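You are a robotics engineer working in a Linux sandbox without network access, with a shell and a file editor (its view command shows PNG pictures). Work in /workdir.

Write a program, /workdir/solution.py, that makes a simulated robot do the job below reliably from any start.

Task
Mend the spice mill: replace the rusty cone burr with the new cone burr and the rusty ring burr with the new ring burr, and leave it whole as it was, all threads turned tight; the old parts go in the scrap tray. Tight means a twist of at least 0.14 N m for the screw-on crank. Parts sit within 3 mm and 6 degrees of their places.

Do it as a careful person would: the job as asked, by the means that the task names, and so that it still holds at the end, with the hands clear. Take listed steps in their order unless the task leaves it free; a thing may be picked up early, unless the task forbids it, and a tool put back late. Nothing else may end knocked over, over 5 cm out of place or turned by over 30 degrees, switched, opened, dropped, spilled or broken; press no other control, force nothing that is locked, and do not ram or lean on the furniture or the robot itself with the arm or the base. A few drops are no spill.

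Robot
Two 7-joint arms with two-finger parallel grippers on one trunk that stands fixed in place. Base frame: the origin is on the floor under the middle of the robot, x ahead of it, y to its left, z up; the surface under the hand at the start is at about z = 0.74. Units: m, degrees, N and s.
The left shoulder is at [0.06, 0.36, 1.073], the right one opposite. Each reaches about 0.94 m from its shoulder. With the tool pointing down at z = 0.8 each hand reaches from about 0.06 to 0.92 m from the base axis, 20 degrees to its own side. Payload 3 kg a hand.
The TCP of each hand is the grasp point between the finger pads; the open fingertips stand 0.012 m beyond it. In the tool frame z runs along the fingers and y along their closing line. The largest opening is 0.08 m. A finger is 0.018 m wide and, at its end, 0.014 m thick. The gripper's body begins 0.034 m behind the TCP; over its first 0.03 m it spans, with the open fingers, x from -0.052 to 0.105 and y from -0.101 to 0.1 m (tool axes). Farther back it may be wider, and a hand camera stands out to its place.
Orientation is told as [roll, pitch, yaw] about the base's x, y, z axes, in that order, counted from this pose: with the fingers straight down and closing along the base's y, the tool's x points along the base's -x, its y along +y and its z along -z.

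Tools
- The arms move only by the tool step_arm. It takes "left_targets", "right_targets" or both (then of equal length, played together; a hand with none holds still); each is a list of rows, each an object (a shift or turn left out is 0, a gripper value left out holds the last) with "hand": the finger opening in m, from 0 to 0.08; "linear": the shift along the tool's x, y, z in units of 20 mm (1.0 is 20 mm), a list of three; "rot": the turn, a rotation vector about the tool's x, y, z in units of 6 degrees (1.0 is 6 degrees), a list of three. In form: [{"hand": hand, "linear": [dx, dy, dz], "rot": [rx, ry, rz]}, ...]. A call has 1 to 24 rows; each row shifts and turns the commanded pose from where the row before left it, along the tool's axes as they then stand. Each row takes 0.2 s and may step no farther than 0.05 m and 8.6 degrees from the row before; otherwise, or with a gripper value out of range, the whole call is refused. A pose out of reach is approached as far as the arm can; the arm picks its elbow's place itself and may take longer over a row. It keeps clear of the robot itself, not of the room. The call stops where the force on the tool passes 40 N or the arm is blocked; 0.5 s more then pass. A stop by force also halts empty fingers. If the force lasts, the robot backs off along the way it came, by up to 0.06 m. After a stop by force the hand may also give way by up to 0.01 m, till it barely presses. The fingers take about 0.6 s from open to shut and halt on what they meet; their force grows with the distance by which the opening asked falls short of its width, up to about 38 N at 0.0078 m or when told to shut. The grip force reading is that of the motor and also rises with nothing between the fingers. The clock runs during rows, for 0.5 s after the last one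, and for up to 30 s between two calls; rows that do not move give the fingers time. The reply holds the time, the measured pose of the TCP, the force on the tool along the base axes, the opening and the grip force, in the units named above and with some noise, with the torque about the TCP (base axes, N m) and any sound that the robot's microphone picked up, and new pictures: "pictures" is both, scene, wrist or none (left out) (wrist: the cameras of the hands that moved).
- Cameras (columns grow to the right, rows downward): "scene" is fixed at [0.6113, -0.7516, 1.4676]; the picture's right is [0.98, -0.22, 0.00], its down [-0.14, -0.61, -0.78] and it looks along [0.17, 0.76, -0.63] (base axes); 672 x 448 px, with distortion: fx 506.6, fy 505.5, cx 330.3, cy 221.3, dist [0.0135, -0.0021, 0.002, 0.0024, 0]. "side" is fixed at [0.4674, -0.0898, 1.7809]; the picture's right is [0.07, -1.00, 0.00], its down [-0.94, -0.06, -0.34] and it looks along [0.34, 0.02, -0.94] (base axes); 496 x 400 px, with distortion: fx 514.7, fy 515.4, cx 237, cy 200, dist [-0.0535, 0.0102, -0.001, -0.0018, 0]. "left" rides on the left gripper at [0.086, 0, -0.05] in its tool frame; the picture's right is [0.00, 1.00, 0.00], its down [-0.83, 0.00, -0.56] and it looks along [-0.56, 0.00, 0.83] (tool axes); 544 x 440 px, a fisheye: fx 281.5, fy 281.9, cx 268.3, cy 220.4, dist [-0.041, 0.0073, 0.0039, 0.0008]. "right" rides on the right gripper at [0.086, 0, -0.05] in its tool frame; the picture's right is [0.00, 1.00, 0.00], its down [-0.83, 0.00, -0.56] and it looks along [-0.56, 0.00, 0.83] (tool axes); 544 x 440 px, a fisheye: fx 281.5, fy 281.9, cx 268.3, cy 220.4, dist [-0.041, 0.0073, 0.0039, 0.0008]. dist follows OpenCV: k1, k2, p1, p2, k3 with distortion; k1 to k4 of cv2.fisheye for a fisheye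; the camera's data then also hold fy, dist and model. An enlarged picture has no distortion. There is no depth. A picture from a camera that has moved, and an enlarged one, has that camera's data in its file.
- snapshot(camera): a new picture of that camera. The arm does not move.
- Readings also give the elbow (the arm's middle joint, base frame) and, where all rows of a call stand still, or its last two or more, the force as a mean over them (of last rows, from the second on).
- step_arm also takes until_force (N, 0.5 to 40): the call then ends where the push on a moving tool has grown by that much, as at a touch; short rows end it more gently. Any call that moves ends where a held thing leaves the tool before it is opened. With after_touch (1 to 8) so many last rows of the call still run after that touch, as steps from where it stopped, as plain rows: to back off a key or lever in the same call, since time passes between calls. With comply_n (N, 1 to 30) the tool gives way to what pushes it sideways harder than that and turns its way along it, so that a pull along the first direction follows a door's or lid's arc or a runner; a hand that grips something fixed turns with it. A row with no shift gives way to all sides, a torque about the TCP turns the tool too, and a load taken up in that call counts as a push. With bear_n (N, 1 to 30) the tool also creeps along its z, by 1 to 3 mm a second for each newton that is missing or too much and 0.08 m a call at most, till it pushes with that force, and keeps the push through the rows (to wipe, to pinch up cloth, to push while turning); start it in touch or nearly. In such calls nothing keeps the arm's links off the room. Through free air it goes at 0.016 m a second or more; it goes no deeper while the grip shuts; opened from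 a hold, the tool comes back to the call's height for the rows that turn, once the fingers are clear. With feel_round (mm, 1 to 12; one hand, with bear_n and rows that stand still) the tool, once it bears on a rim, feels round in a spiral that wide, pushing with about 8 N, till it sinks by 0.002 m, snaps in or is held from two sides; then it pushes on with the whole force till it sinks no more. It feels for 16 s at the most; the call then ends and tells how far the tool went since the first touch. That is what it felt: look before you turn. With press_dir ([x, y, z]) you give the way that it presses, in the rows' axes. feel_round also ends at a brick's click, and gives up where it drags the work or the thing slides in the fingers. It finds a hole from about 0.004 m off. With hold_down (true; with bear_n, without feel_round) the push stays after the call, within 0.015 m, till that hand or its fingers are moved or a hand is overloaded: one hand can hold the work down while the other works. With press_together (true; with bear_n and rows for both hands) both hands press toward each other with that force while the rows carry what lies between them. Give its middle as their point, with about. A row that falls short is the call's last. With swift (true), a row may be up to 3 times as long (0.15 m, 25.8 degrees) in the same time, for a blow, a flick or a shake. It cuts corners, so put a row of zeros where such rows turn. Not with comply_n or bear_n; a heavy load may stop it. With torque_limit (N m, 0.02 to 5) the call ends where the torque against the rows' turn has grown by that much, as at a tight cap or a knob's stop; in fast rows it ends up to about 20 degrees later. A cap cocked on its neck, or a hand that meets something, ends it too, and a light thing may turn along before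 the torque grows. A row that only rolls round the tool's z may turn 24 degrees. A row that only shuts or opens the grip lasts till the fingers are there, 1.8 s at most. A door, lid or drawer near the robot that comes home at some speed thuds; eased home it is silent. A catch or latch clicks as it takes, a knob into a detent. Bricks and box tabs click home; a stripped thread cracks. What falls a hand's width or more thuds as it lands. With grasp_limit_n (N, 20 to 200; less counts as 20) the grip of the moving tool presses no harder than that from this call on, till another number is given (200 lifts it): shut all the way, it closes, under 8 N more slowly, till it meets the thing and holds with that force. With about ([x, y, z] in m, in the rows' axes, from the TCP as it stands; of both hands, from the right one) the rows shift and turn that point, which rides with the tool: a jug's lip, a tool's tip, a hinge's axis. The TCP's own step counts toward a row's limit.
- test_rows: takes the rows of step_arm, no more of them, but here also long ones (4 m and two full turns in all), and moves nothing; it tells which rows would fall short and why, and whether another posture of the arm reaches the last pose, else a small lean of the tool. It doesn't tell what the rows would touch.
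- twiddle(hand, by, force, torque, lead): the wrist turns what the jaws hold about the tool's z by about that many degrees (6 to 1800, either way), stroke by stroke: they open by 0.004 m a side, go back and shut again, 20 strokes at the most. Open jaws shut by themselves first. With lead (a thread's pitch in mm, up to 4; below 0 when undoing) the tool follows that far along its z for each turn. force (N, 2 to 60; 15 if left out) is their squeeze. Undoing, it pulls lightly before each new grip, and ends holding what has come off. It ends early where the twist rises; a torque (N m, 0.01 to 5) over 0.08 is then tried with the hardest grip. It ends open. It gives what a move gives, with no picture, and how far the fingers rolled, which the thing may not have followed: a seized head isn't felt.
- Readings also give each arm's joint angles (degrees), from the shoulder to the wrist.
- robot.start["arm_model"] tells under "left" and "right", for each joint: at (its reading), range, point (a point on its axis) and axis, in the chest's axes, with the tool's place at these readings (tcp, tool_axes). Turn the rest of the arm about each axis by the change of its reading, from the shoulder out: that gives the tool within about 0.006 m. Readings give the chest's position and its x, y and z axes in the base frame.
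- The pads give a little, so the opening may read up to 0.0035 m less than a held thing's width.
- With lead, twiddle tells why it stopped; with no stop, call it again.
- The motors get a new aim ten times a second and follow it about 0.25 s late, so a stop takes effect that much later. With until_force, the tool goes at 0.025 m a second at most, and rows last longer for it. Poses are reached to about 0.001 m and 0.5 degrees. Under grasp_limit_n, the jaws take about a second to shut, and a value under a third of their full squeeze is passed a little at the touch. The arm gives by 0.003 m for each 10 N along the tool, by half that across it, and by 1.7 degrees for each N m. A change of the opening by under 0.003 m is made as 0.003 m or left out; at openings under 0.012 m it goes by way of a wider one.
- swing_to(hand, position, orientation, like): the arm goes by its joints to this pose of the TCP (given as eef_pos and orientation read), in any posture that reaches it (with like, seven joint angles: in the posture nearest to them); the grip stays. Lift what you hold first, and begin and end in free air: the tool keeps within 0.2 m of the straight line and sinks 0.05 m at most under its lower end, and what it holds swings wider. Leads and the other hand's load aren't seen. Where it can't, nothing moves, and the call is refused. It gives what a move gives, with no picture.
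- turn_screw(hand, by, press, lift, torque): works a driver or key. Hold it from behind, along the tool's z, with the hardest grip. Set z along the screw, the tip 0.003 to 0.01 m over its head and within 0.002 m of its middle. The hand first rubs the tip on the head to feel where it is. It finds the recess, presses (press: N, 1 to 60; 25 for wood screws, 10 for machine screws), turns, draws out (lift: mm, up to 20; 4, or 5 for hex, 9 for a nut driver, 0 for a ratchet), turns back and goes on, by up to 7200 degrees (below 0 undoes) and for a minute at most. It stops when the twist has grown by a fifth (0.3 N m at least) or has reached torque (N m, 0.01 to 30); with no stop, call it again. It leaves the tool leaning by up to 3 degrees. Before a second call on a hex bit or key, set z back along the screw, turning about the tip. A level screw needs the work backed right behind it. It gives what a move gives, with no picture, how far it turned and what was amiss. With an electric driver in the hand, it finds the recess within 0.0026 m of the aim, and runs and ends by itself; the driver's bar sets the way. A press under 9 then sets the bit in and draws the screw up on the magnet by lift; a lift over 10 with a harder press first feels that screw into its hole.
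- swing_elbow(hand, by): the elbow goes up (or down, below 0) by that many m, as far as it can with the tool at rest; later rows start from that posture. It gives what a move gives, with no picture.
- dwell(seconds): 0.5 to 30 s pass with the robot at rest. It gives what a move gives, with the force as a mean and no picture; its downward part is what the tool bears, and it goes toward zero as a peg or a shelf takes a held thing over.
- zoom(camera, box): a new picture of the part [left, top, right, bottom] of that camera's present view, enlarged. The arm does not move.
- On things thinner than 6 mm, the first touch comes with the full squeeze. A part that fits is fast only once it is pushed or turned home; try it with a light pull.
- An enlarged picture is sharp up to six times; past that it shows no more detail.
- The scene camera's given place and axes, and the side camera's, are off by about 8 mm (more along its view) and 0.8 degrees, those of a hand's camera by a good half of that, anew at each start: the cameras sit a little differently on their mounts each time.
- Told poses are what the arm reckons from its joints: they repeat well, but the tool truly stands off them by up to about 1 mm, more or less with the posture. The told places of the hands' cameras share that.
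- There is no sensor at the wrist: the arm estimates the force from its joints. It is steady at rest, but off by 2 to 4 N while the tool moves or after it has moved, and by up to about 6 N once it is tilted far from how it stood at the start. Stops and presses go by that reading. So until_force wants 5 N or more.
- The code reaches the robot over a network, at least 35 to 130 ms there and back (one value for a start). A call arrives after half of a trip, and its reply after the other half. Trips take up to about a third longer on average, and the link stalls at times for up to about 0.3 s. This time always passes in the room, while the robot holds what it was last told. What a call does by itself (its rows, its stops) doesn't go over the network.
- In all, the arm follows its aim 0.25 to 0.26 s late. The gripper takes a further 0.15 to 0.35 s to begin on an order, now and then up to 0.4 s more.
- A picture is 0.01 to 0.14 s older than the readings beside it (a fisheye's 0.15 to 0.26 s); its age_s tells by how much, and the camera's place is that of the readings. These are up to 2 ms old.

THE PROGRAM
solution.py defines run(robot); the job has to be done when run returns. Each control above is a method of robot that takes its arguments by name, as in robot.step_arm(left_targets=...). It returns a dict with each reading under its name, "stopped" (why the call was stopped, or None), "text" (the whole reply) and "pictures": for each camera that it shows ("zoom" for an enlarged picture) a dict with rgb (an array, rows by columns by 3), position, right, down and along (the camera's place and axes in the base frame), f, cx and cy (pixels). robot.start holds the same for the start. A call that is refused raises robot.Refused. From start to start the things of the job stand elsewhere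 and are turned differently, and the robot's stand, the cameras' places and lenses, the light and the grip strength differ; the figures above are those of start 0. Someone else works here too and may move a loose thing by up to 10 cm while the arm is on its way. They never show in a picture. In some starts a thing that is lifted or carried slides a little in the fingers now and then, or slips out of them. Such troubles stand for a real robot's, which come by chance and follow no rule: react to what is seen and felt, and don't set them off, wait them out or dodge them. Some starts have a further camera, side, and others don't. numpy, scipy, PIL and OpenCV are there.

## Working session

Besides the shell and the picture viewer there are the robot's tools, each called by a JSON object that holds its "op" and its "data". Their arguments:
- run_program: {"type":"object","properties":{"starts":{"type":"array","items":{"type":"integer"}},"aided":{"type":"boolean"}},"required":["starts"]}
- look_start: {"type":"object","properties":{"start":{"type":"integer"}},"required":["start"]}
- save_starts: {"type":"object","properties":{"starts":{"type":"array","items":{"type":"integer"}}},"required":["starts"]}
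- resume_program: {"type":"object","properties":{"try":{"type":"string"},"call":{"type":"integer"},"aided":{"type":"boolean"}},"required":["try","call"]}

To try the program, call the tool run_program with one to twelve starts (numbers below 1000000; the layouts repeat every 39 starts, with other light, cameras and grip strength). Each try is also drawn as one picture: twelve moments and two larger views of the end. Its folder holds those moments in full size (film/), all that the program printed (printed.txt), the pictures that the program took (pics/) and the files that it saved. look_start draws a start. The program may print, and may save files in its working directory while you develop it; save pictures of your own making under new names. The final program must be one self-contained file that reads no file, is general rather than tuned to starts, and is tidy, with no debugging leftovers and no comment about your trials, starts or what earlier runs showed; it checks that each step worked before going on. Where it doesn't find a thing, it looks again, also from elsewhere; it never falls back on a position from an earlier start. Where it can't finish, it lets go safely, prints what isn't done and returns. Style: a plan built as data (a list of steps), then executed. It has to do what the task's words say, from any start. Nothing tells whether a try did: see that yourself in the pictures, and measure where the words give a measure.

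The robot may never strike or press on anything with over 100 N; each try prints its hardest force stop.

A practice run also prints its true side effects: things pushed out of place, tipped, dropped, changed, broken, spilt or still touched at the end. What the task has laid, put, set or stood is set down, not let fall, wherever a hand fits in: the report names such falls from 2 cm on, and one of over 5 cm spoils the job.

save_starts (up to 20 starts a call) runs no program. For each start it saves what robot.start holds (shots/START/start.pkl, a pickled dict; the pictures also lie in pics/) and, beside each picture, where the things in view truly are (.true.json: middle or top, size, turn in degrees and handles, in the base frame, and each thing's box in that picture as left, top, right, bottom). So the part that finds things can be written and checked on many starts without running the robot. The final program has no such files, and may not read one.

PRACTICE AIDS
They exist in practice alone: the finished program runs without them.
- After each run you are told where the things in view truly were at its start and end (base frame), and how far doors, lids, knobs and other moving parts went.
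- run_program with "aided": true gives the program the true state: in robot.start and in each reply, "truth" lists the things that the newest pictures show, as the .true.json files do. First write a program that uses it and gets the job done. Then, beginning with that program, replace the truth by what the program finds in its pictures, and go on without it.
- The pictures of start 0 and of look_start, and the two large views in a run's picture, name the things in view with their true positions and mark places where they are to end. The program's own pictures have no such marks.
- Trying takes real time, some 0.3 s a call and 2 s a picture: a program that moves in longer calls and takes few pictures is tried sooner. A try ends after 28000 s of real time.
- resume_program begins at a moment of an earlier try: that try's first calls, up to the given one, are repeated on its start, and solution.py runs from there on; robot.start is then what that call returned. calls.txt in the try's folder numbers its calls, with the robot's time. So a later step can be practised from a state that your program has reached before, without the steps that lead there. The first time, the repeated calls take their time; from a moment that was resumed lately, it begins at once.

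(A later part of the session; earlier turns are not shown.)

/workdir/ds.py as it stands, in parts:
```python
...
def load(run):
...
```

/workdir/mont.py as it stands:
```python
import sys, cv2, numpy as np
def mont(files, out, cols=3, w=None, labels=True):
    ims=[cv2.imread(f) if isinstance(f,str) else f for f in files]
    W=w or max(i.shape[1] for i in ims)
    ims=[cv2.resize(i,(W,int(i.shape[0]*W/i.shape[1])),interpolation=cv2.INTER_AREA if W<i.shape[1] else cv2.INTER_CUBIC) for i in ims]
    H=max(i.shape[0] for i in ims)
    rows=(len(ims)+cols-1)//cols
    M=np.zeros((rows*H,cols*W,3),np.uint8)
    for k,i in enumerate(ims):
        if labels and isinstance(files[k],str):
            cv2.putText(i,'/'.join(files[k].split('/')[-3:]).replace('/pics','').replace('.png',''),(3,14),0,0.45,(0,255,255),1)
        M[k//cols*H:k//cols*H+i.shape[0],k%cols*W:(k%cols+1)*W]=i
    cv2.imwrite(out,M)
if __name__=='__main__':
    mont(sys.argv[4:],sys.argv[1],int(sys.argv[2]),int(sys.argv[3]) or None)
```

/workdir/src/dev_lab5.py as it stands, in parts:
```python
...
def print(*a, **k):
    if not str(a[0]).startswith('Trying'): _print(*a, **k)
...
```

```bash
cd /workdir; cat ev.sh; cat lg.sh; wc -l runs/051_start29/log.txt; ./ev.sh 051_start29 0 3000 170 | head -150
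```

```text
#!/bin/bash
./lg.sh "$1" "$2" "$3" 400 | grep "=====\|DROP\|TROUBLE\|STOP\|transfer\|LAB\|found" | sed 's/ 0\. 0\. 0\. 0\.\]/]/; s/\(\.[0-9]\)[0-9][0-9]\( \|\]\)/\1\2/4g' | cut -c1-${4:-170} | awk '{k=$0; sub(/^\[[^]]*\] /,"",k); if (k==p) n++; else {if(n) print "   x" n+1; n=0; print}; p=k}'
#!/bin/bash
# lg.sh run from to : compact log
grep -v "^\[[0-9]* #[0-9]*\] \(red\|rim\|stroke\|inhand\|touch\|settled\|calibrate\|pull\)" runs/$1/log.txt | sed 's/  */ /g; s/\[ /[/g; s/ \]/]/g' | awk -v a=${2:-0} -v b=${3:-99999} '{t=substr($1,2)+0} t>=a && t<=b' | cut -c1-${4:-170}
480 runs/051_start29/log.txt
[484 #7] found hopper table 0.81 [0.487 0.074 0.74 -0.657]
[520 #22] found tray table 0.56 [0.751 0.208 0.74 -6.132]
[613 #88] found rusty cone tray 0.45 [0.725 0.255 0.758 -3.1 -98.5 0. 0. 0.]
[621 #91] transfer rusty cone left [0.705 0.256 0.758 -13.1 0.] 0 0.02 table
[639 #103] TROUBLE the rusty cone is not in the left hand
[646 #110] found rusty cone tray 0.65 [0.731 0.232 0.758 -32.7 -98.5 0. 0. 0.]
[646 #110] TROUBLE no arm can take the rusty cone
[729 #171] found rusty cone tray 0.46 [0.73 0.233 0.76 -32.808 -98.192 0. 0. 0.]
[729 #171] TROUBLE no arm can take the rusty ring
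   x2
[729 #171] transfer rusty ring left [0.736 0.232 0.766 120. 45.] 0 1.0 tray
[751 #174] TROUBLE the rusty ring is not where it was
[760 #180] found rusty ring tray 0.67 [0.756 0.206 0.744 0.]
[760 #180] transfer rusty ring left [0.756 0.206 0.766 -60. 0.] 0 0.6 tray
[791 #197] TROUBLE the tray has been moved
[817 #215] transfer rusty ring left [0.626 -0.001 0.762 30. 45.] 0 1.0 tray
[871 #248] transfer rusty cone left [0.713 0.244 0.76 -12.808 -22.] 0 0.02 table
[977 #315] found rusty cone table 0.57 [0.606 0.037 0.75 -80.3 0. 0. 37.642 29.8]
[977 #315] transfer rusty cone left [0.623 0.016 0.775 29.7 45.] 0 0.25 table
[998 #322] TROUBLE the rusty cone has been moved
[1003 #325] transfer rusty cone left [0.612 0.006 0.758 49.7 45.] 0 0.25 table
[1017 #335] STOP step_arm stopped in row 2 (left hand): the force on the tool passed its limit at 54 N (the readings
[1017 #335] TROUBLE the left arm was stopped: stopped in row 2 (left hand): the force on the tool passed its limit at 54 N (the readings are from after the stop); the com
[1026 #343] found rusty cone table 0.76 [0.634 0.038 0.754 -68.0 -98.5 0. 0. 0.]
[1026 #343] transfer rusty cone left [0.627 0.058 0.754 -68.0 25.] 0 0.15 table
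[1047 #355] TROUBLE the hand met something on its way to the rusty cone
[1068 #375] found rusty cone table 0.6 [0.634 0.038 0.754 -68.3 -98.5 0. 0. 0.]
[1068 #375] transfer rusty cone left [0.626 0.057 0.754 21.6 25.] 0 0.15 table
[1096 #387] TROUBLE the hand met something on its way to the rusty cone
[1231 #483] found rusty cone table 0.67 [0.591 0.013 0.753 -69.3 0. 0. -34.4 -16.31]
[1246 #486] transfer rusty cone left [0.582 0.033 0.782 0.6 45.] 0 0.25 table
[1251 #489] TROUBLE the rusty cone is not where it was
[1416 #610] found rusty cone table 0.43 [0.572 0.019 0.75 -69.345 0. 0. -30.5 26.5]
[1416 #610] transfer rusty cone left [0.588 0.037 0.778 -59.3 45.] 0 0.25 table
[1434 #613] TROUBLE the rusty cone is not where it was
[1564 #713] found rusty cone table 0.45 [0.548 -0.1 0.82 -69.345 0. 0. -29.657 23.77]
[1581 #716] transfer rusty cone left [0.563 -0.083 0.849 100.6 45.] 0 0.25 table
[1587 #719] TROUBLE the rusty cone is not where it was
[1770 #845] found rusty cone table 0.3 [0.624 0.037 0.754 -69.8 -98.5 0. 0. 0.]
[1770 #845] transfer rusty cone left [0.617 0.057 0.754 -159.8 0.] 0 0.15 table
[1786 #851] TROUBLE the rusty cone has been moved
[1791 #854] transfer rusty cone left [0.593 0.041 0.754 -149.5 -22.] 0 0.15 table
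[1797 #857] TROUBLE the rusty cone has been moved
[1882 #924] found rusty cone table 0.46 [0.625 0.07 0.744 -60.438 0. 0. 28.4 -37.6]
[1882 #924] transfer rusty cone right [0.603 0.054 0.769 -30.4 45.] 0 0.25 table
[1902 #929] TROUBLE the rusty cone has been moved
[1908 #932] transfer rusty cone right [0.594 0.051 0.756 -40.4 22.] 0 0.15 table
[1922 #942] TROUBLE the right hand does not reach its place
[2035 #1022] found rusty cone table 0.45 [0.574 0.047 0.747 -60.4 0. 0. 35.28 36.7]
[2035 #1022] transfer rusty cone right [0.595 0.027 0.77 -20.438 22.] 0 0.15 table
[2050 #1025] TROUBLE the rusty cone has been moved
[2054 #1028] transfer hopper right [0.487 0.074 0.809 -0.6 0.] 0 1.0 table
[2061 #1033] TROUBLE the hopper is not where it was
[2156 #1060] found hopper table 0.64 [0.487 0.07 0.74 -0.397]
[2156 #1060] transfer rusty cone left [0.595 0.036 0.761 -0.4 22.] 0 0.15 table
[2177 #1070] TROUBLE the hand met something on its way to the rusty cone
[2324 #1178] found rusty cone table 0.31 [0.621 0.065 0.731 -60.4 0. 0. 28.93 -36.9]
[2324 #1178] transfer hopper right [0.487 0.07 0.809 179.603 0.] 0 1.0 table
[2343 #1186] TROUBLE the hopper is not where it was
[2353 #1192] found hopper table 0.62 [0.487 0.075 0.731 -1.07 0. 0. 1.7 -3.4]
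[2353 #1192] transfer hopper right [0.484 0.074 0.797 -1.07 22.] 0 0.15 table
[2400 #1213] STOPPED Traceback (most recent call last):
```

View /workdir/runs/051_start29/film.png

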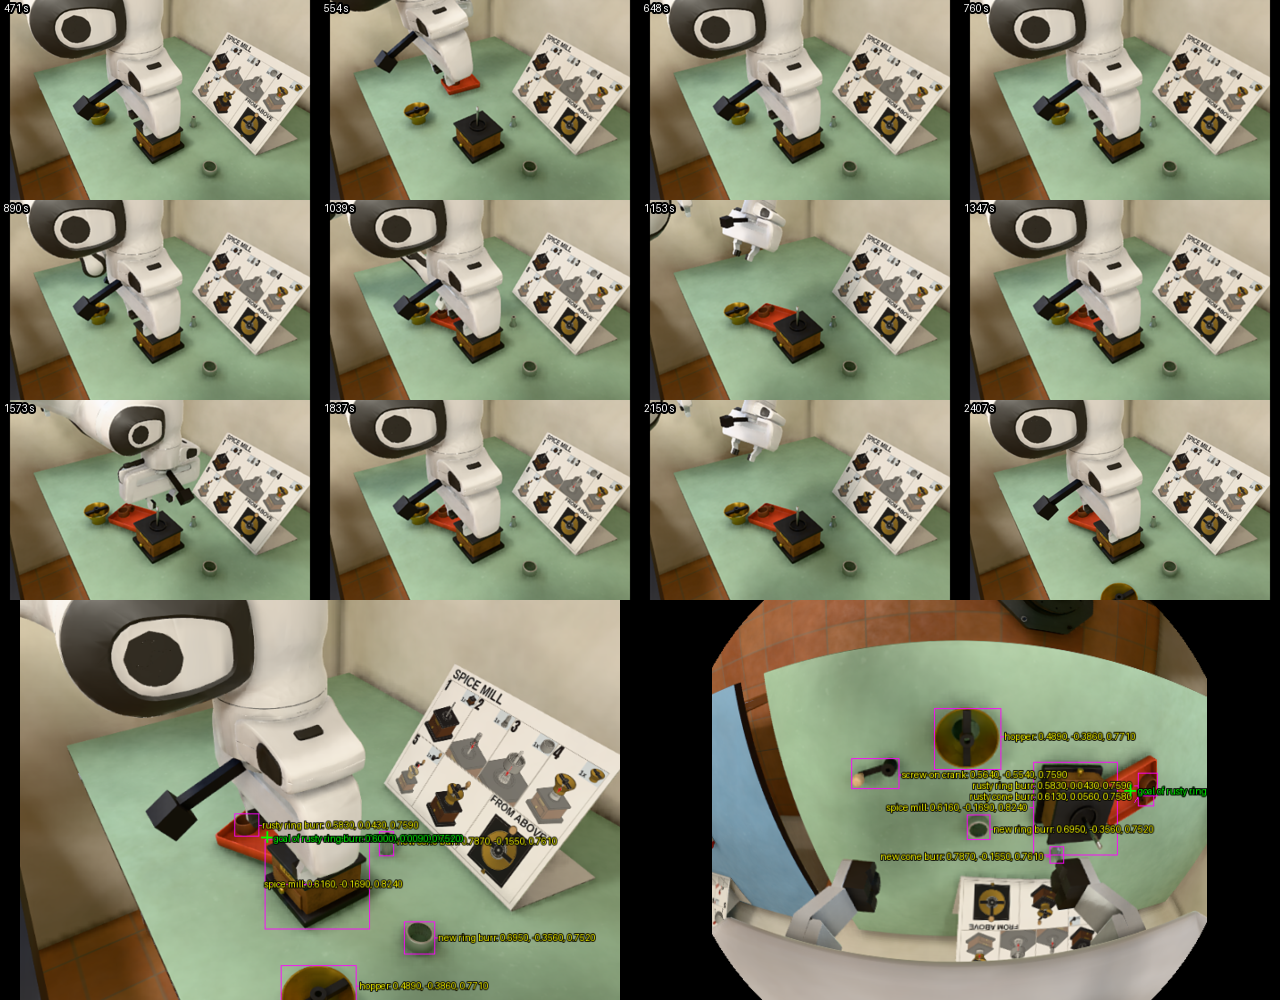

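```bash
cd /workdir; awk '{t=substr($1,2)+0} t>=600 && t<=900' runs/051_start29/log.txt | sed 's/  */ /g' | cut -c1-190 | head -120; ls runs/051_start29/pics | sed -n 1,200p | tr '\n' ' '
```

```text
[613 #87] find rusty cone table [ 0.682 -0.312 0.74 ] 0.36 [ 0.672 -0.332 0.75 0. 0. 0. 33.987 30.637]
[613 #88] find rusty cone table [ 0.646 -0.328 0.74 ] 0.38 [ 0.671 -0.329 0.753 0. 0. 0. 30.95 33.075]
[613 #88] found rusty cone tray 0.45 [ 0.725 0.255 0.758 -3.125 -98.5 0. 0. 0. ]
[621 #91] transfer rusty cone left [ 0.705 0.256 0.758 -13.125 0. ] 0 0.02 table
[626 #94] sight rusty cone 0.35 [ -3.811 -11.033 0. -22.738 0. 0. 0. 0. ]
[632 #98] sight rusty cone 0.57 [ -4.011 0.579 22.033 -4.48 -37.45 0. 0. 0. ]
[639 #103] TROUBLE the rusty cone is not in the left hand
[646 #110] find rusty cone table [0.751 0.208 0.744] 0.65 [ 0.731 0.232 0.758 -32.755 -98.5 0. 0. 0. ]
[646 #110] red rusty cone 0.68
[646 #110] found rusty cone tray 0.65 [ 0.731 0.232 0.758 -32.755 -98.5 0. 0. 0. ]
[646 #110] TROUBLE no arm can take the rusty cone
[656 #116] find rusty cone table [ 0.722 -0.096 0.74 ] 0.36 [ 0.687 -0.104 0.754 6.273 -98.5 0. 0. 0. ]
[656 #117] find rusty cone table [0.751 0.208 0.744] 0.59 [ 0.731 0.233 0.758 -33.793 -98.5 0. 0. 0. ]
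[656 #117] red rusty cone 0.67
[656 #121] find rusty cone table [0.731 0.232 0.74 ] 0.61 [ 0.73 0.233 0.76 -32.808 -98.192 0. 0. 0. ]
[656 #121] red rusty cone 0.68
[669 #125] find rusty cone table [0.751 0.208 0.744] 0.47 [ 0.73 0.232 0.758 -34.407 -98.5 0. 0. 0. ]
[669 #125] red rusty cone 0.67
[669 #130] find rusty cone table [0.731 0.232 0.74 ] 0.52 [ 0.731 0.233 0.759 -33.2 -97.202 0. 0. 0. ]
[669 #130] red rusty cone 0.68
[681 #133] find rusty cone table [0.566 0.108 0.74 ] 0.4 [ 0.542 0.105 0.734 -32.755 0. 0. 33.036 -34.218]
[681 #134] find rusty cone table [0.751 0.208 0.744] 0.49 [ 0.731 0.232 0.758 -32.587 -98.5 0. 0. 0. ]
[681 #134] red rusty cone 0.66
[681 #139] find rusty cone table [0.731 0.232 0.74 ] 0.51 [ 0.73 0.231 0.754 -32.946 -98.5 0. 0. 0. ]
[681 #139] red rusty cone 0.67
[695 #143] find rusty cone table [0.751 0.208 0.744] 0.59 [ 0.732 0.234 0.758 -29.796 -98.5 0. 0. 0. ]
[695 #143] red rusty cone 0.68
[695 #148] find rusty cone table [0.731 0.232 0.74 ] 0.52 [ 0.733 0.235 0.754 -31.464 -98.5 0. 0. 0. ]
[695 #148] red rusty cone 0.68
[709 #152] find rusty cone table [0.751 0.208 0.744] 0.47 [ 0.731 0.232 0.762 -33.191 -107.28 0. 0. 0. ]
[709 #152] red rusty cone 0.86
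[709 #157] find rusty cone table [0.731 0.232 0.74 ] 0.46 [ 0.733 0.231 0.754 -32.529 -98.5 0. 0. 0. ]
[709 #157] red rusty cone 0.87
[729 #166] find rusty cone table [0.751 0.208 0.744] 0.37 [ 0.741 0.211 0.751 -32.755 0. 0. 33.682 34.504]
[729 #166] find rusty cone table [0.751 0.208 0.744] 0.42 [ 0.733 0.233 0.758 -30.163 -98.5 0. 0. 0. ]
[729 #166] red rusty cone 1.01
[729 #171] find rusty cone table [0.731 0.232 0.74 ] 0.49 [ 0.737 0.234 0.754 -29.315 -98.5 0. 0. 0. ]
[729 #171] red rusty cone 0.96
[729 #171] found rusty cone tray 0.46 [ 0.73 0.233 0.76 -32.808 -98.192 0. 0. 0. ]
[729 #171] TROUBLE no arm can take the rusty ring
[729 #171] TROUBLE no arm can take the rusty ring
[729 #171] transfer rusty ring left [ 0.736 0.232 0.766 120. 45. ] 0 1.0 tray
[751 #174] sight rusty ring 0.16 [ 18.352 -17.654 0. 0. 0. 0. 0. 0. ]
[751 #174] TROUBLE the rusty ring is not where it was
[760 #180] find rusty ring table [0.751 0.208 0.744] 0.67 [0.756 0.206 0.744 0. 0. 0. 0. 0. ]
[760 #180] red rusty ring 0.63
[760 #180] find rusty ring table [0.751 0.208 0.744] 0.42 [ 0.752 0.208 0.759 0. -180. 0. -18.548 -33.554]
[760 #180] red rusty ring 0.63
[760 #180] find rusty ring table [0.751 0.208 0.744] 0.35 [ 0.723 0.255 0.763 51.218 -98.782 0. 0. 0. ]
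[760 #180] found rusty ring tray 0.67 [0.756 0.206 0.744 0. 0. 0. 0. 0. ]
[760 #180] transfer rusty ring left [ 0.756 0.206 0.766 -60. 0. ] 0 0.6 tray
[770 #183] sight rusty ring 0.8 [-0.35 -0.156 0. 0. 0. 0. 0. 0. ]
[774 #187] sight rusty ring 0.64 [0.104 0.062 0. 0. 0. 0. 0. 0. ]
[787 #195] put rusty ring tray [0.791 0.203 0.766 0. 0. ]
[791 #197] sight tray 0.74 [ 4.767 -15.177 0. -6.482 0. 0. 0. 0. ]
[791 #197] TROUBLE the tray has been moved
[794 #199] put rusty ring table [ 0.625 0. 0.762 -60. 0. ]
[798 #201] inhand rusty ring 0.57 [-1.2 1.02 -1.088] 0.27 w 0.04
[803 #205] inhand rusty ring 0.57 [-1.52 0.985 -7.09 ] 0.46 w 0.04
[808 #208] touch 0.8
[811 #211] sight rusty ring 0.66 [ 1.416 -1.066 0. 0. 0. 0. 0. 0. ]
[811 #211] settled 1.77 0
[817 #215] transfer rusty ring left [ 0.626 -0.001 0.762 30. 45. ] 0 1.0 tray
[826 #218] sight rusty ring 0.87 [-1.244 0.444 0. 0. 0. 0. 0. 0. ]
[830 #222] sight rusty ring 0.76 [-0.197 -0.104 0. 0. 0. 0. 0. 0. ]
[848 #233] put rusty ring tray [ 0.752 0.175 0.766 -100. 45. ]
[854 #235] sight tray 0.55 [0.408 0.212 0. 0.1 0. 0. 0. 0. ]
[854 #236] inhand rusty ring 0.68 [-2.67 0.661 -2.605] 3.57 w 0.04
[860 #240] inhand rusty ring 0.67 [-2.26 1.004 -5.823] 2.29 w 0.04
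[866 #244] touch 2.76
[869 #247] sight rusty ring 0.69 [ 0.062 -0.924 0. 0. 0. 0. 0. 0. ]
[869 #247] settled 0.93 0
[871 #248] transfer rusty cone left [ 0.713 0.244 0.76 -12.808 -22. ] 0 0.02 table
[878 #251] sight rusty cone 0.66 [ 0.48 -0.257 -0.18 0.164 -1.289 0. 0. 0. ]
[884 #255] sight rusty cone 0.31 [ 7.824 -1.392 -2.903 0.437 -3.005 0. 0. 0. ]
[900 #262] put rusty cone table [ 0.625 0.035 0.777 -60. -22. ]
1000_zoom.json 1000_zoom.png 1001_zoom.json 1001_zoom.png 1002_zoom.json 1002_zoom.png 1008_left.json 1008_left.png 1009_zoom.json 1009_zoom.png 1010_zoom.json 1010_zoom.png 1011_zoom.json 1011_zoom.png 1013_zoom.json 1013_zoom.png 1014_zoom.json 1014_zoom.png 1015_zoom.json 1015_zoom.png 1018_left.json 1018_left.png 1019_zoom.json 1019_zoom.png 1020_zoom.json 1020_zoom.png 1021_zoom.json 1021_zoom.png 1022_zoom.json 1022_zoom.png 1023_zoom.json 1023_zoom.png 1024_zoom.json 1024_zoom.png 1025_zoom.json 1025_zoom.png 1026_zoom.json 1026_zoom.png 1032_right.json 1032_right.png 1033_zoom.json 1033_zoom.png 1034_zoom.json 1034_zoom.png 1035_zoom.json 1035_zoom.png 1036_zoom.json 1036_zoom.png 1037_zoom.json 1037_zoom.png 1038_zoom.json 1038_zoom.png 1039_zoom.json 1039_zoom.png 1040_zoom.json 1040_zoom.png 1046_left.json 1046_left.png 1047_zoom.json 1047_zoom.png 1048_zoom.json 1048_zoom.png 1054_right.json 1054_right.png 1055_zoom.json 1055_zoom.png 1056_zoom.json 1056_zoom.png 1057_zoom.json 1057_zoom.png 1058_zoom.json 1058_zoom.png 1059_zoom.json 1059_zoom.png 1060_zoom.json 1060_zoom.png 1061_zoom.json 1061_zoom.png 1064_right.json 1064_right.png 1065_zoom.json 1065_zoom.png 1066_zoom.json 1066_zoom.png 1068_zoom.json 1068_zoom.png 1069_zoom.json 1069_zoom.png 1070_zoom.json 1070_zoom.png 1071_zoom.json 1071_zoom.png 1072_zoom.json 1072_zoom.png 1073_zoom.json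 1073_zoom.png 1077_zoom.json 1077_zoom.png 1083_left.json 1083_left.png 1084_zoom.json 1084_zoom.png 1085_zoom.json 1085_zoom.png 1086_zoom.json 1086_zoom.png 1087_zoom.json 1087_zoom.png 1088_zoom.json 1088_zoom.png 1089_zoom.json 1089_zoom.png 1090_zoom.json 1090_zoom.png 1093_left.json 1093_left.png 1094_zoom.json 1094_zoom.png 1095_zoom.json 1095_zoom.png 1096_zoom.json 1096_zoom.png 1097_zoom.json 1097_zoom.png 1098_zoom.json 1098_zoom.png 1099_zoom.json 1099_zoom.png 1102_left.json 1102_left.png 1103_zoom.json 1103_zoom.png 1104_zoom.json 1104_zoom.png 1105_zoom.json 1105_zoom.png 1106_zoom.json 1106_zoom.png 1107_zoom.json 1107_zoom.png 1108_zoom.json 1108_zoom.png 1109_zoom.json 1109_zoom.png 1110_zoom.json 1110_zoom.png 1116_right.json 1116_right.png 1117_zoom.json 1117_zoom.png 1118_zoom.json 1118_zoom.png 1125_left.json 1125_left.png 1126_zoom.json 1126_zoom.png 1127_zoom.json 1127_zoom.png 1128_zoom.json 1128_zoom.png 1129_zoom.json 1129_zoom.png 1130_zoom.json 1130_zoom.png 1131_zoom.json 1131_zoom.png 1137_right.json 1137_right.png 1138_zoom.json 1138_zoom.png 1139_zoom.json 1139_zoom.png 1140_zoom.json 1140_zoom.png 1141_zoom.json 1141_zoom.png 1142_zoom.json 1142_zoom.png 1143_zoom.json 1143_zoom.png 1144_zoom.json 1144_zoom.png 1145_zoom.json 1145_zoom.png 1151_left.json 1151_left.png 1152_zoom.json 1152_zoom.png 1153_zoom.json 1153_zoom.png 1154_zoom.json 1154_zoom.png 1155_zoom.json 1155_zoom.png 1156_zoom.json 1156_zoom.png 1157_zoom.json 1157_zoom.png 1158_zoom.json 1158_zoom.png 
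```

```bash
cd /workdir; awk '{t=substr($1,2)+0} t>=884 && t<=960' runs/051_start29/log.txt | sed 's/  */ /g' | cut -c1-190 | head -20; cd runs/051_start29; ls pics | grep png | sort -n | awk -F_ '$1>=55 && $1<=300' | tr '\n' ' '; grep -n "^5[89][0-9] " calls.txt
```

```text
[884 #255] sight rusty cone 0.31 [ 7.824 -1.392 -2.903 0.437 -3.005 0. 0. 0. ]
[900 #262] put rusty cone table [ 0.625 0.035 0.777 -60. -22. ]
[916 #269] settled 0.0 0
[924 #278] find rusty cone table [0.626 0.052 0.74 ] 0.41 [ 0.634 0.016 0.754 -52.455 -98.5 0. 0. 0. ]
[924 #281] find rusty cone table [0.625 0.035 0.74 ] 0.41 [ 0.634 0.013 0.754 -57.033 -98.5 0. 0. 0. ]
[936 #285] find rusty cone table [0.618 0.052 0.74 ] 0.5 [ 0.628 0.019 0.779 -56.139 -136.142 0. 0. 0. ]
[936 #285] red rusty cone 0.68
[936 #287] find rusty cone table [ 0.722 -0.136 0.74 ] 0.37 [ 0.689 -0.132 0.754 10.615 -98.5 0. 0. 0. ]
[936 #288] find rusty cone table [0.625 0.035 0.74 ] 0.5 [ 0.628 0.019 0.779 -56.334 -136.142 0. 0. 0. ]
[936 #288] red rusty cone 0.68
[947 #291] find rusty cone table [0.618 0.056 0.74 ] 0.43 [ 0.63 0.016 0.768 -56.122 -134.444 0. 0. 0. ]
[947 #291] red rusty cone 0.69
[947 #296] find rusty cone table [0.625 0.035 0.74 ] 0.42 [ 0.629 0.017 0.77 -56.722 -133.309 0. 0. 0. ]
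[947 #296] red rusty cone 0.69
580:580 829.0 s step_arm
581:581 830.2 s step_arm
582:582 830.3 s zoom
583:583 831.6 s step_arm
584:584 832.9 s step_arm
585:585 834.7 s step_arm
586:586 835.9 s step_arm
587:587 837.1 s step_arm
588:588 838.3 s step_arm
589:589 840.1 s step_arm
590:590 843.1 s step_arm
591:591 844.7 s step_arm
592:592 846.1 s step_arm
593:593 848.3 s swing_to
594:594 848.6 s test_rows
595:595 853.6 s step_arm
596:596 853.7 s zoom
597:597 854.8 s zoom
598:598 857.7 s step_arm
599:599 859.0 s step_arm
```

```bash
cd /workdir/runs/051_start29; ls pics | grep png | sort -n | awk -F_ '$1>=420 && $1<=660' | tr '\n' ' '; sed -n '608,650p' calls.txt | tr '\n' ';'
```

```text
421_left.png 422_zoom.png 423_zoom.png 424_zoom.png 425_zoom.png 426_zoom.png 427_zoom.png 430_left.png 431_zoom.png 433_zoom.png 434_zoom.png 435_zoom.png 436_zoom.png 437_zoom.png 438_zoom.png 441_left.png 442_zoom.png 443_zoom.png 444_zoom.png 445_zoom.png 446_zoom.png 447_zoom.png 448_zoom.png 451_left.png 452_zoom.png 453_zoom.png 454_zoom.png 456_zoom.png 457_zoom.png 460_left.png 461_zoom.png 462_zoom.png 463_zoom.png 466_left.png 467_zoom.png 468_zoom.png 469_zoom.png 470_zoom.png 471_zoom.png 472_zoom.png 473_zoom.png 479_right.png 480_zoom.png 481_zoom.png 489_zoom.png 493_zoom.png 504_left.png 505_zoom.png 506_zoom.png 513_left.png 514_zoom.png 515_zoom.png 516_zoom.png 517_zoom.png 518_zoom.png 519_zoom.png 522_left.png 523_zoom.png 524_zoom.png 525_zoom.png 526_zoom.png 527_zoom.png 528_zoom.png 529_zoom.png 532_left.png 533_zoom.png 535_zoom.png 536_zoom.png 537_zoom.png 538_zoom.png 539_zoom.png 540_zoom.png 543_left.png 544_zoom.png 545_zoom.png 546_zoom.png 547_zoom.png 548_zoom.png 549_zoom.png 550_zoom.png 553_left.png 554_zoom.png 555_zoom.png 556_zoom.png 557_zoom.png 558_zoom.png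 559_zoom.png 560_zoom.png 564_left.png 565_zoom.png 566_zoom.png 567_zoom.png 570_left.png 571_zoom.png 572_zoom.png 573_zoom.png 574_zoom.png 575_zoom.png 576_zoom.png 577_zoom.png 581_zoom.png 588_left.png 589_zoom.png 593_zoom.png 597_zoom.png 608_zoom.png 613_zoom.png 618_zoom.png 624_zoom.png 632_zoom.png 636_zoom.png 651_zoom.png 652_zoom.png 656_zoom.png 608 869.2 s zoom;609 871.3 s step_arm;610 873.0 s test_rows;611 877.2 s step_arm;612 878.4 s step_arm;613 878.5 s zoom;614 881.0 s step_arm;615 882.2 s step_arm;616 883.5 s step_arm;617 883.6 s zoom;618 885.1 s step_arm;619 886.3 s step_arm;620 887.5 s step_arm;621 889.5 s step_arm;622 890.6 s step_arm;623 896.6 s step_arm;624 899.6 s step_arm;625 900.3 s test_rows;626 903.5 s step_arm;627 905.9 s step_arm;628 910.6 s step_arm;629 911.6 s step_arm;630 913.2 s step_arm;631 914.6 s step_arm;632 916.3 s step_arm;633 918.3 s step_arm;634 919.3 s step_arm;635 920.5 s step_arm;636 921.7 s step_arm;637 921.9 s test_rows;638 924.1 s step_arm;639 924.2 s snapshot;640 924.6 s zoom;641 925.8 s zoom;642 926.7 s zoom;643 928.1 s zoom;644 929.3 s zoom;645 930.5 s zoom;646 931.9 s test_rows;647 935.7 s step_arm;648 935.8 s snapshot;649 936.2 s zoom;650 937.4 s zoom;
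```

```bash
cd /workdir/runs/051_start29; ls pics | grep png | sort -n | awk -F_ '$1>=650 && $1<=760' | tr '\n' ' '; python3 - <<'E'
import json,glob
for f in sorted(glob.glob('pics/*.json'), key=lambda f:int(f.split('/')[1].split('_')[0])):
    n=int(f.split('/')[1].split('_')[0])
    if 600<n<700:
        d=json.load(open(f)); print(n, f.split('_')[-1], [round(x,3) for x in d['position']], d.get('time'))
E
```

```text
651_zoom.png 652_zoom.png 656_zoom.png 663_zoom.png 668_zoom.png 672_zoom.png 695_left.png 696_zoom.png 697_zoom.png 698_zoom.png 699_zoom.png 700_zoom.png 701_zoom.png 704_left.png 705_zoom.png 706_zoom.png 708_zoom.png 709_zoom.png 710_zoom.png 713_left.png 714_zoom.png 715_zoom.png 716_zoom.png 717_zoom.png 718_zoom.png 719_zoom.png 725_right.png 726_zoom.png 727_zoom.png 728_zoom.png 734_left.png 735_zoom.png 736_zoom.png 737_zoom.png 738_zoom.png 739_zoom.png 740_zoom.png 745_zoom.png 749_zoom.png 756_zoom.png 760_zoom.png 608 zoom.json [0.706, 0.203, 1.055] None
613 zoom.json [0.583, 0.073, 1.055] None
618 zoom.json [0.582, 0.073, 0.848] None
624 zoom.json [0.583, 0.073, 0.869] None
632 zoom.json [0.608, -0.013, 1.1] None
636 zoom.json [0.607, -0.013, 0.907] None
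651 zoom.json [0.756, 0.197, 1.099] None
652 zoom.json [0.756, 0.197, 1.099] None
656 zoom.json [0.756, 0.196, 0.898] None
663 zoom.json [0.757, 0.196, 0.919] None
668 zoom.json [0.616, 0.267, 1.018] None
672 zoom.json [0.6, 0.27, 0.819] None
695 left.json [0.55, 0.078, 1.084] None
696 zoom.json [0.55, 0.078, 1.084] None
697 zoom.json [0.55, 0.078, 1.084] None
698 zoom.json [0.55, 0.078, 1.084] None
699 zoom.json [0.55, 0.078, 1.084] None
```

```bash
cd /workdir; P=runs/051_start29/pics; python3 mont.py m1.png 4 380 $P/489_zoom.png $P/493_zoom.png $P/505_zoom.png $P/608_zoom.png $P/663_zoom.png $P/668_zoom.png $P/672_zoom.png $P/695_left.png $P/696_zoom.png $P/704_left.png $P/705_zoom.png $P/713_left.png
```

```text
(no output)
```

View /workdir/m1.png

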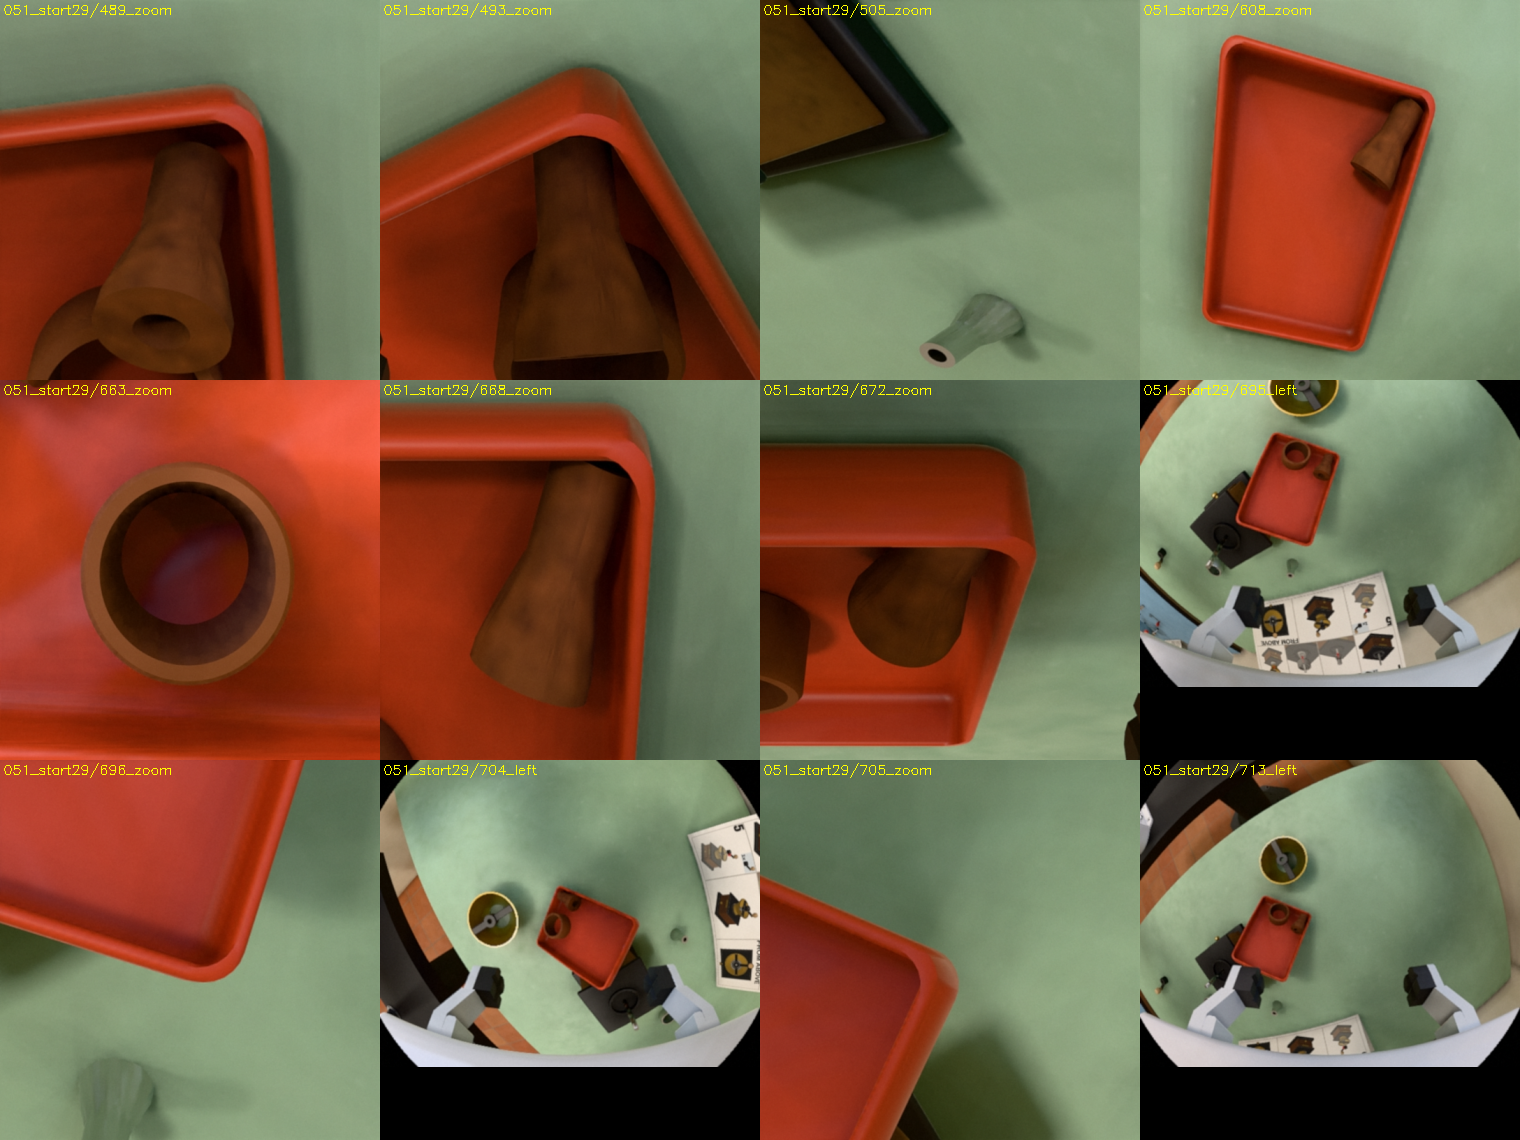

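```bash
cd /workdir; cp -r src src_v7_bak; grep -n "def hand_balls" -A8 src/e_room.py; grep -n "def make_room" -B3 -A8 src/h_job.py; grep -n "log(" src/h_job.py | head -5; cat src/dev_lab4.py; cat src/dev_drop.py | head -40
```

```text
83:def hand_balls(opening):
84-    """Balls [x, y, z, radius] that cover the hand, in tool axes from the middle of the pads."""
85-    balls = [(0, side * (opening / 2 + y), z, 0.012) for side in (-1, 1) for y, z in ((0.005, 0), (0.016, -0.022))]
86-    balls += [(0, y, z, 0.029) for y in np.linspace(-0.078, 0.078, 7) for z in (-0.064, -0.098)]
87-    balls += [(-0.04, 0, -0.061, 0.019), (-0.04, 0, -0.08, 0.019), (0.092, 0, -0.071, 0.03),
88-              (0, 0, -0.14, 0.05), (0, -0.06, -0.145, 0.035), (0, 0, -0.19, 0.06)]
89-    return np.array(balls)
90-
91-
116-                crowded = blocked or len(part.doubts) > 1
117-        raise Hopeless(f"the {name} did not get to the {goal}")
118-
119:    def make_room(self, part):
120-        """Move aside the parts that stand close to one that cannot be taken."""
121-        for other in self.things.values():
122-            if other.loose and other is not part and other.where != "mill" and apart(other.place, part.place) < 0.1:
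123-                self.move(other.name, other.where, tidy=False)
124-
125-    def withdraw(self):
126-        """Set down whatever is still held, and take the hands away."""
127-        for arm in self.arms:
36:            log("found", thing.name, thing.where, _, pose, *truth(thing, pose))
104:                    log("transfer", name, arm.hand, grasp, grip.righting, grip.worth, stop)
110:                log("TROUBLE", trouble)
187:        log("put", part.name, goal, target)
211:        log("settled", off * 1e3, askew)
import pickle
PLAN[7:] = [("lab", "rusty ring")] * 3 + [("lab", "rusty cone")] * 3 + [("withdraw",)]
D.left = 0
_print = print
def print(*a, **k):
    if not str(a[0]).startswith('Trying'): _print(*a, **k)
def lab(self, name):
    D.left = 1; t = D.t; log('=====', name)
    self.move(name, 'tray'); log('LAB done', name, D.t - t); _print(name, round(D.t - t), end='; ')
Job.lab = lab
_put = Job.put
def put(self, arm, part, goal):
    if not hasattr(D, 'rng'): D.rng = np.random.default_rng(int(abs(arm.first_view.rgb.astype(int).sum())) % 100000 + SEED)
    if D.left and goal == 'tray':
        target = self.planner.choose(arm, *self.planner.places(arm, part, goal, part.upright, [part.turn]))
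        tray = self.things['tray']
        corner = D.rng.choice([-1, 1], 2) * D.rng.uniform(0.5, 1, 2)
        target[:3] = tray.place + rotation(tray.yaw) @ [*corner * [0.05, 0.03], 0]; target[2] = TRAVEL
        arm.travel(target)
        low = at_height(target, TABLE + 0.075)
        for tilt in D.rng.permutation([-25, -25, 0] if 'cone' in part.name else [-28, -28, -28, 45]):
            low[4] = tilt
            reply = self.robot.test_rows(**{f"{arm.hand}_targets": arm.rows([at_height(low, TRAVEL), low])})
            if not any("fall short" in key for key in reply): break
        else: low[4] = target[4]
        arm.through(at_height(low, TRAVEL - 0.05), low)
        arm.play([{'hand': arm.width + 0.012}, {}, {}, {}]); arm.rest(); arm.load = None; arm.rise(); arm.grip(0); arm.load = part; D.left = 0
        log('DROP', part.name, arm.pose[:2] - tray.place[:2])
        raise Trouble('dropped')
    return _put(self, arm, part, goal)
Job.put = put
_fit = Eyes.fit
def fit(self, view, thing, rest, place, reach, most=180):
    pose, share = _fit(self, view, thing, rest, place, reach, most)
    t = D.fresh.get(NAMES[thing.name])
    if thing.astray and getattr(D, 'lastview', None) is not view:
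        D.lastview = view
        with open('shots.pkl', 'ab') as f:
            pickle.dump(dict(name=thing.name, png=cv2.imencode('.jpg', view.rgb, [1, 97])[1], mount=view.arm.mount, place=place - rest.rise * UP, reach=reach, truth=t, calls=D.calls,
                things={n: (h.where, h.place, h.yaw) for n, h in self.things.items()},
                pic=dict(position=view.told_place, right=view.told_axes[:, 0], down=view.told_axes[:, 1], along=view.told_axes[:, 2], f=view.focal[0], cx=view.centre[0], cy=view.centre[1])), f)
    return pose, share
Eyes.fit = fit
SEED = 0
DROP = dict(p=0.22, most=5, which=None)
_through = Arm.through
def through(self, *ends):
    if not hasattr(D, 'rng'): D.rng = np.random.default_rng(int(abs(self.first_view.rgb.astype(int).sum())) % 100000 + SEED); D.drops = 0; D.last = None
    far = np.linalg.norm((ends[-1] - self.pose)[:3]) > 0.08
    if self.load and far and D.drops < DROP['most'] and D.last != self.load.name and D.rng.random() < DROP['p'] and (DROP['which'] is None or self.load.name in DROP['which']):
        poses = [self.pose]
        for end in ends: poses += between(poses[-1], end, 0.025, 6)
        poses = poses[1:]
        k = int(D.rng.integers(0, min(len(poses), 20)))
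        rows = self.rows((poses + poses[-1:] * 3)[:k + 3]); rows[k]['hand'] = self.width + 0.008
        self.play(rows); self.grip(0); D.drops += 1; D.last = self.load.name if not DROP['which'] else None
        log('DROP', self.load.name, self.pose)
        raise Trouble('dropped')
    return _through(self, *ends)
Arm.through = through
SEED = 0
```

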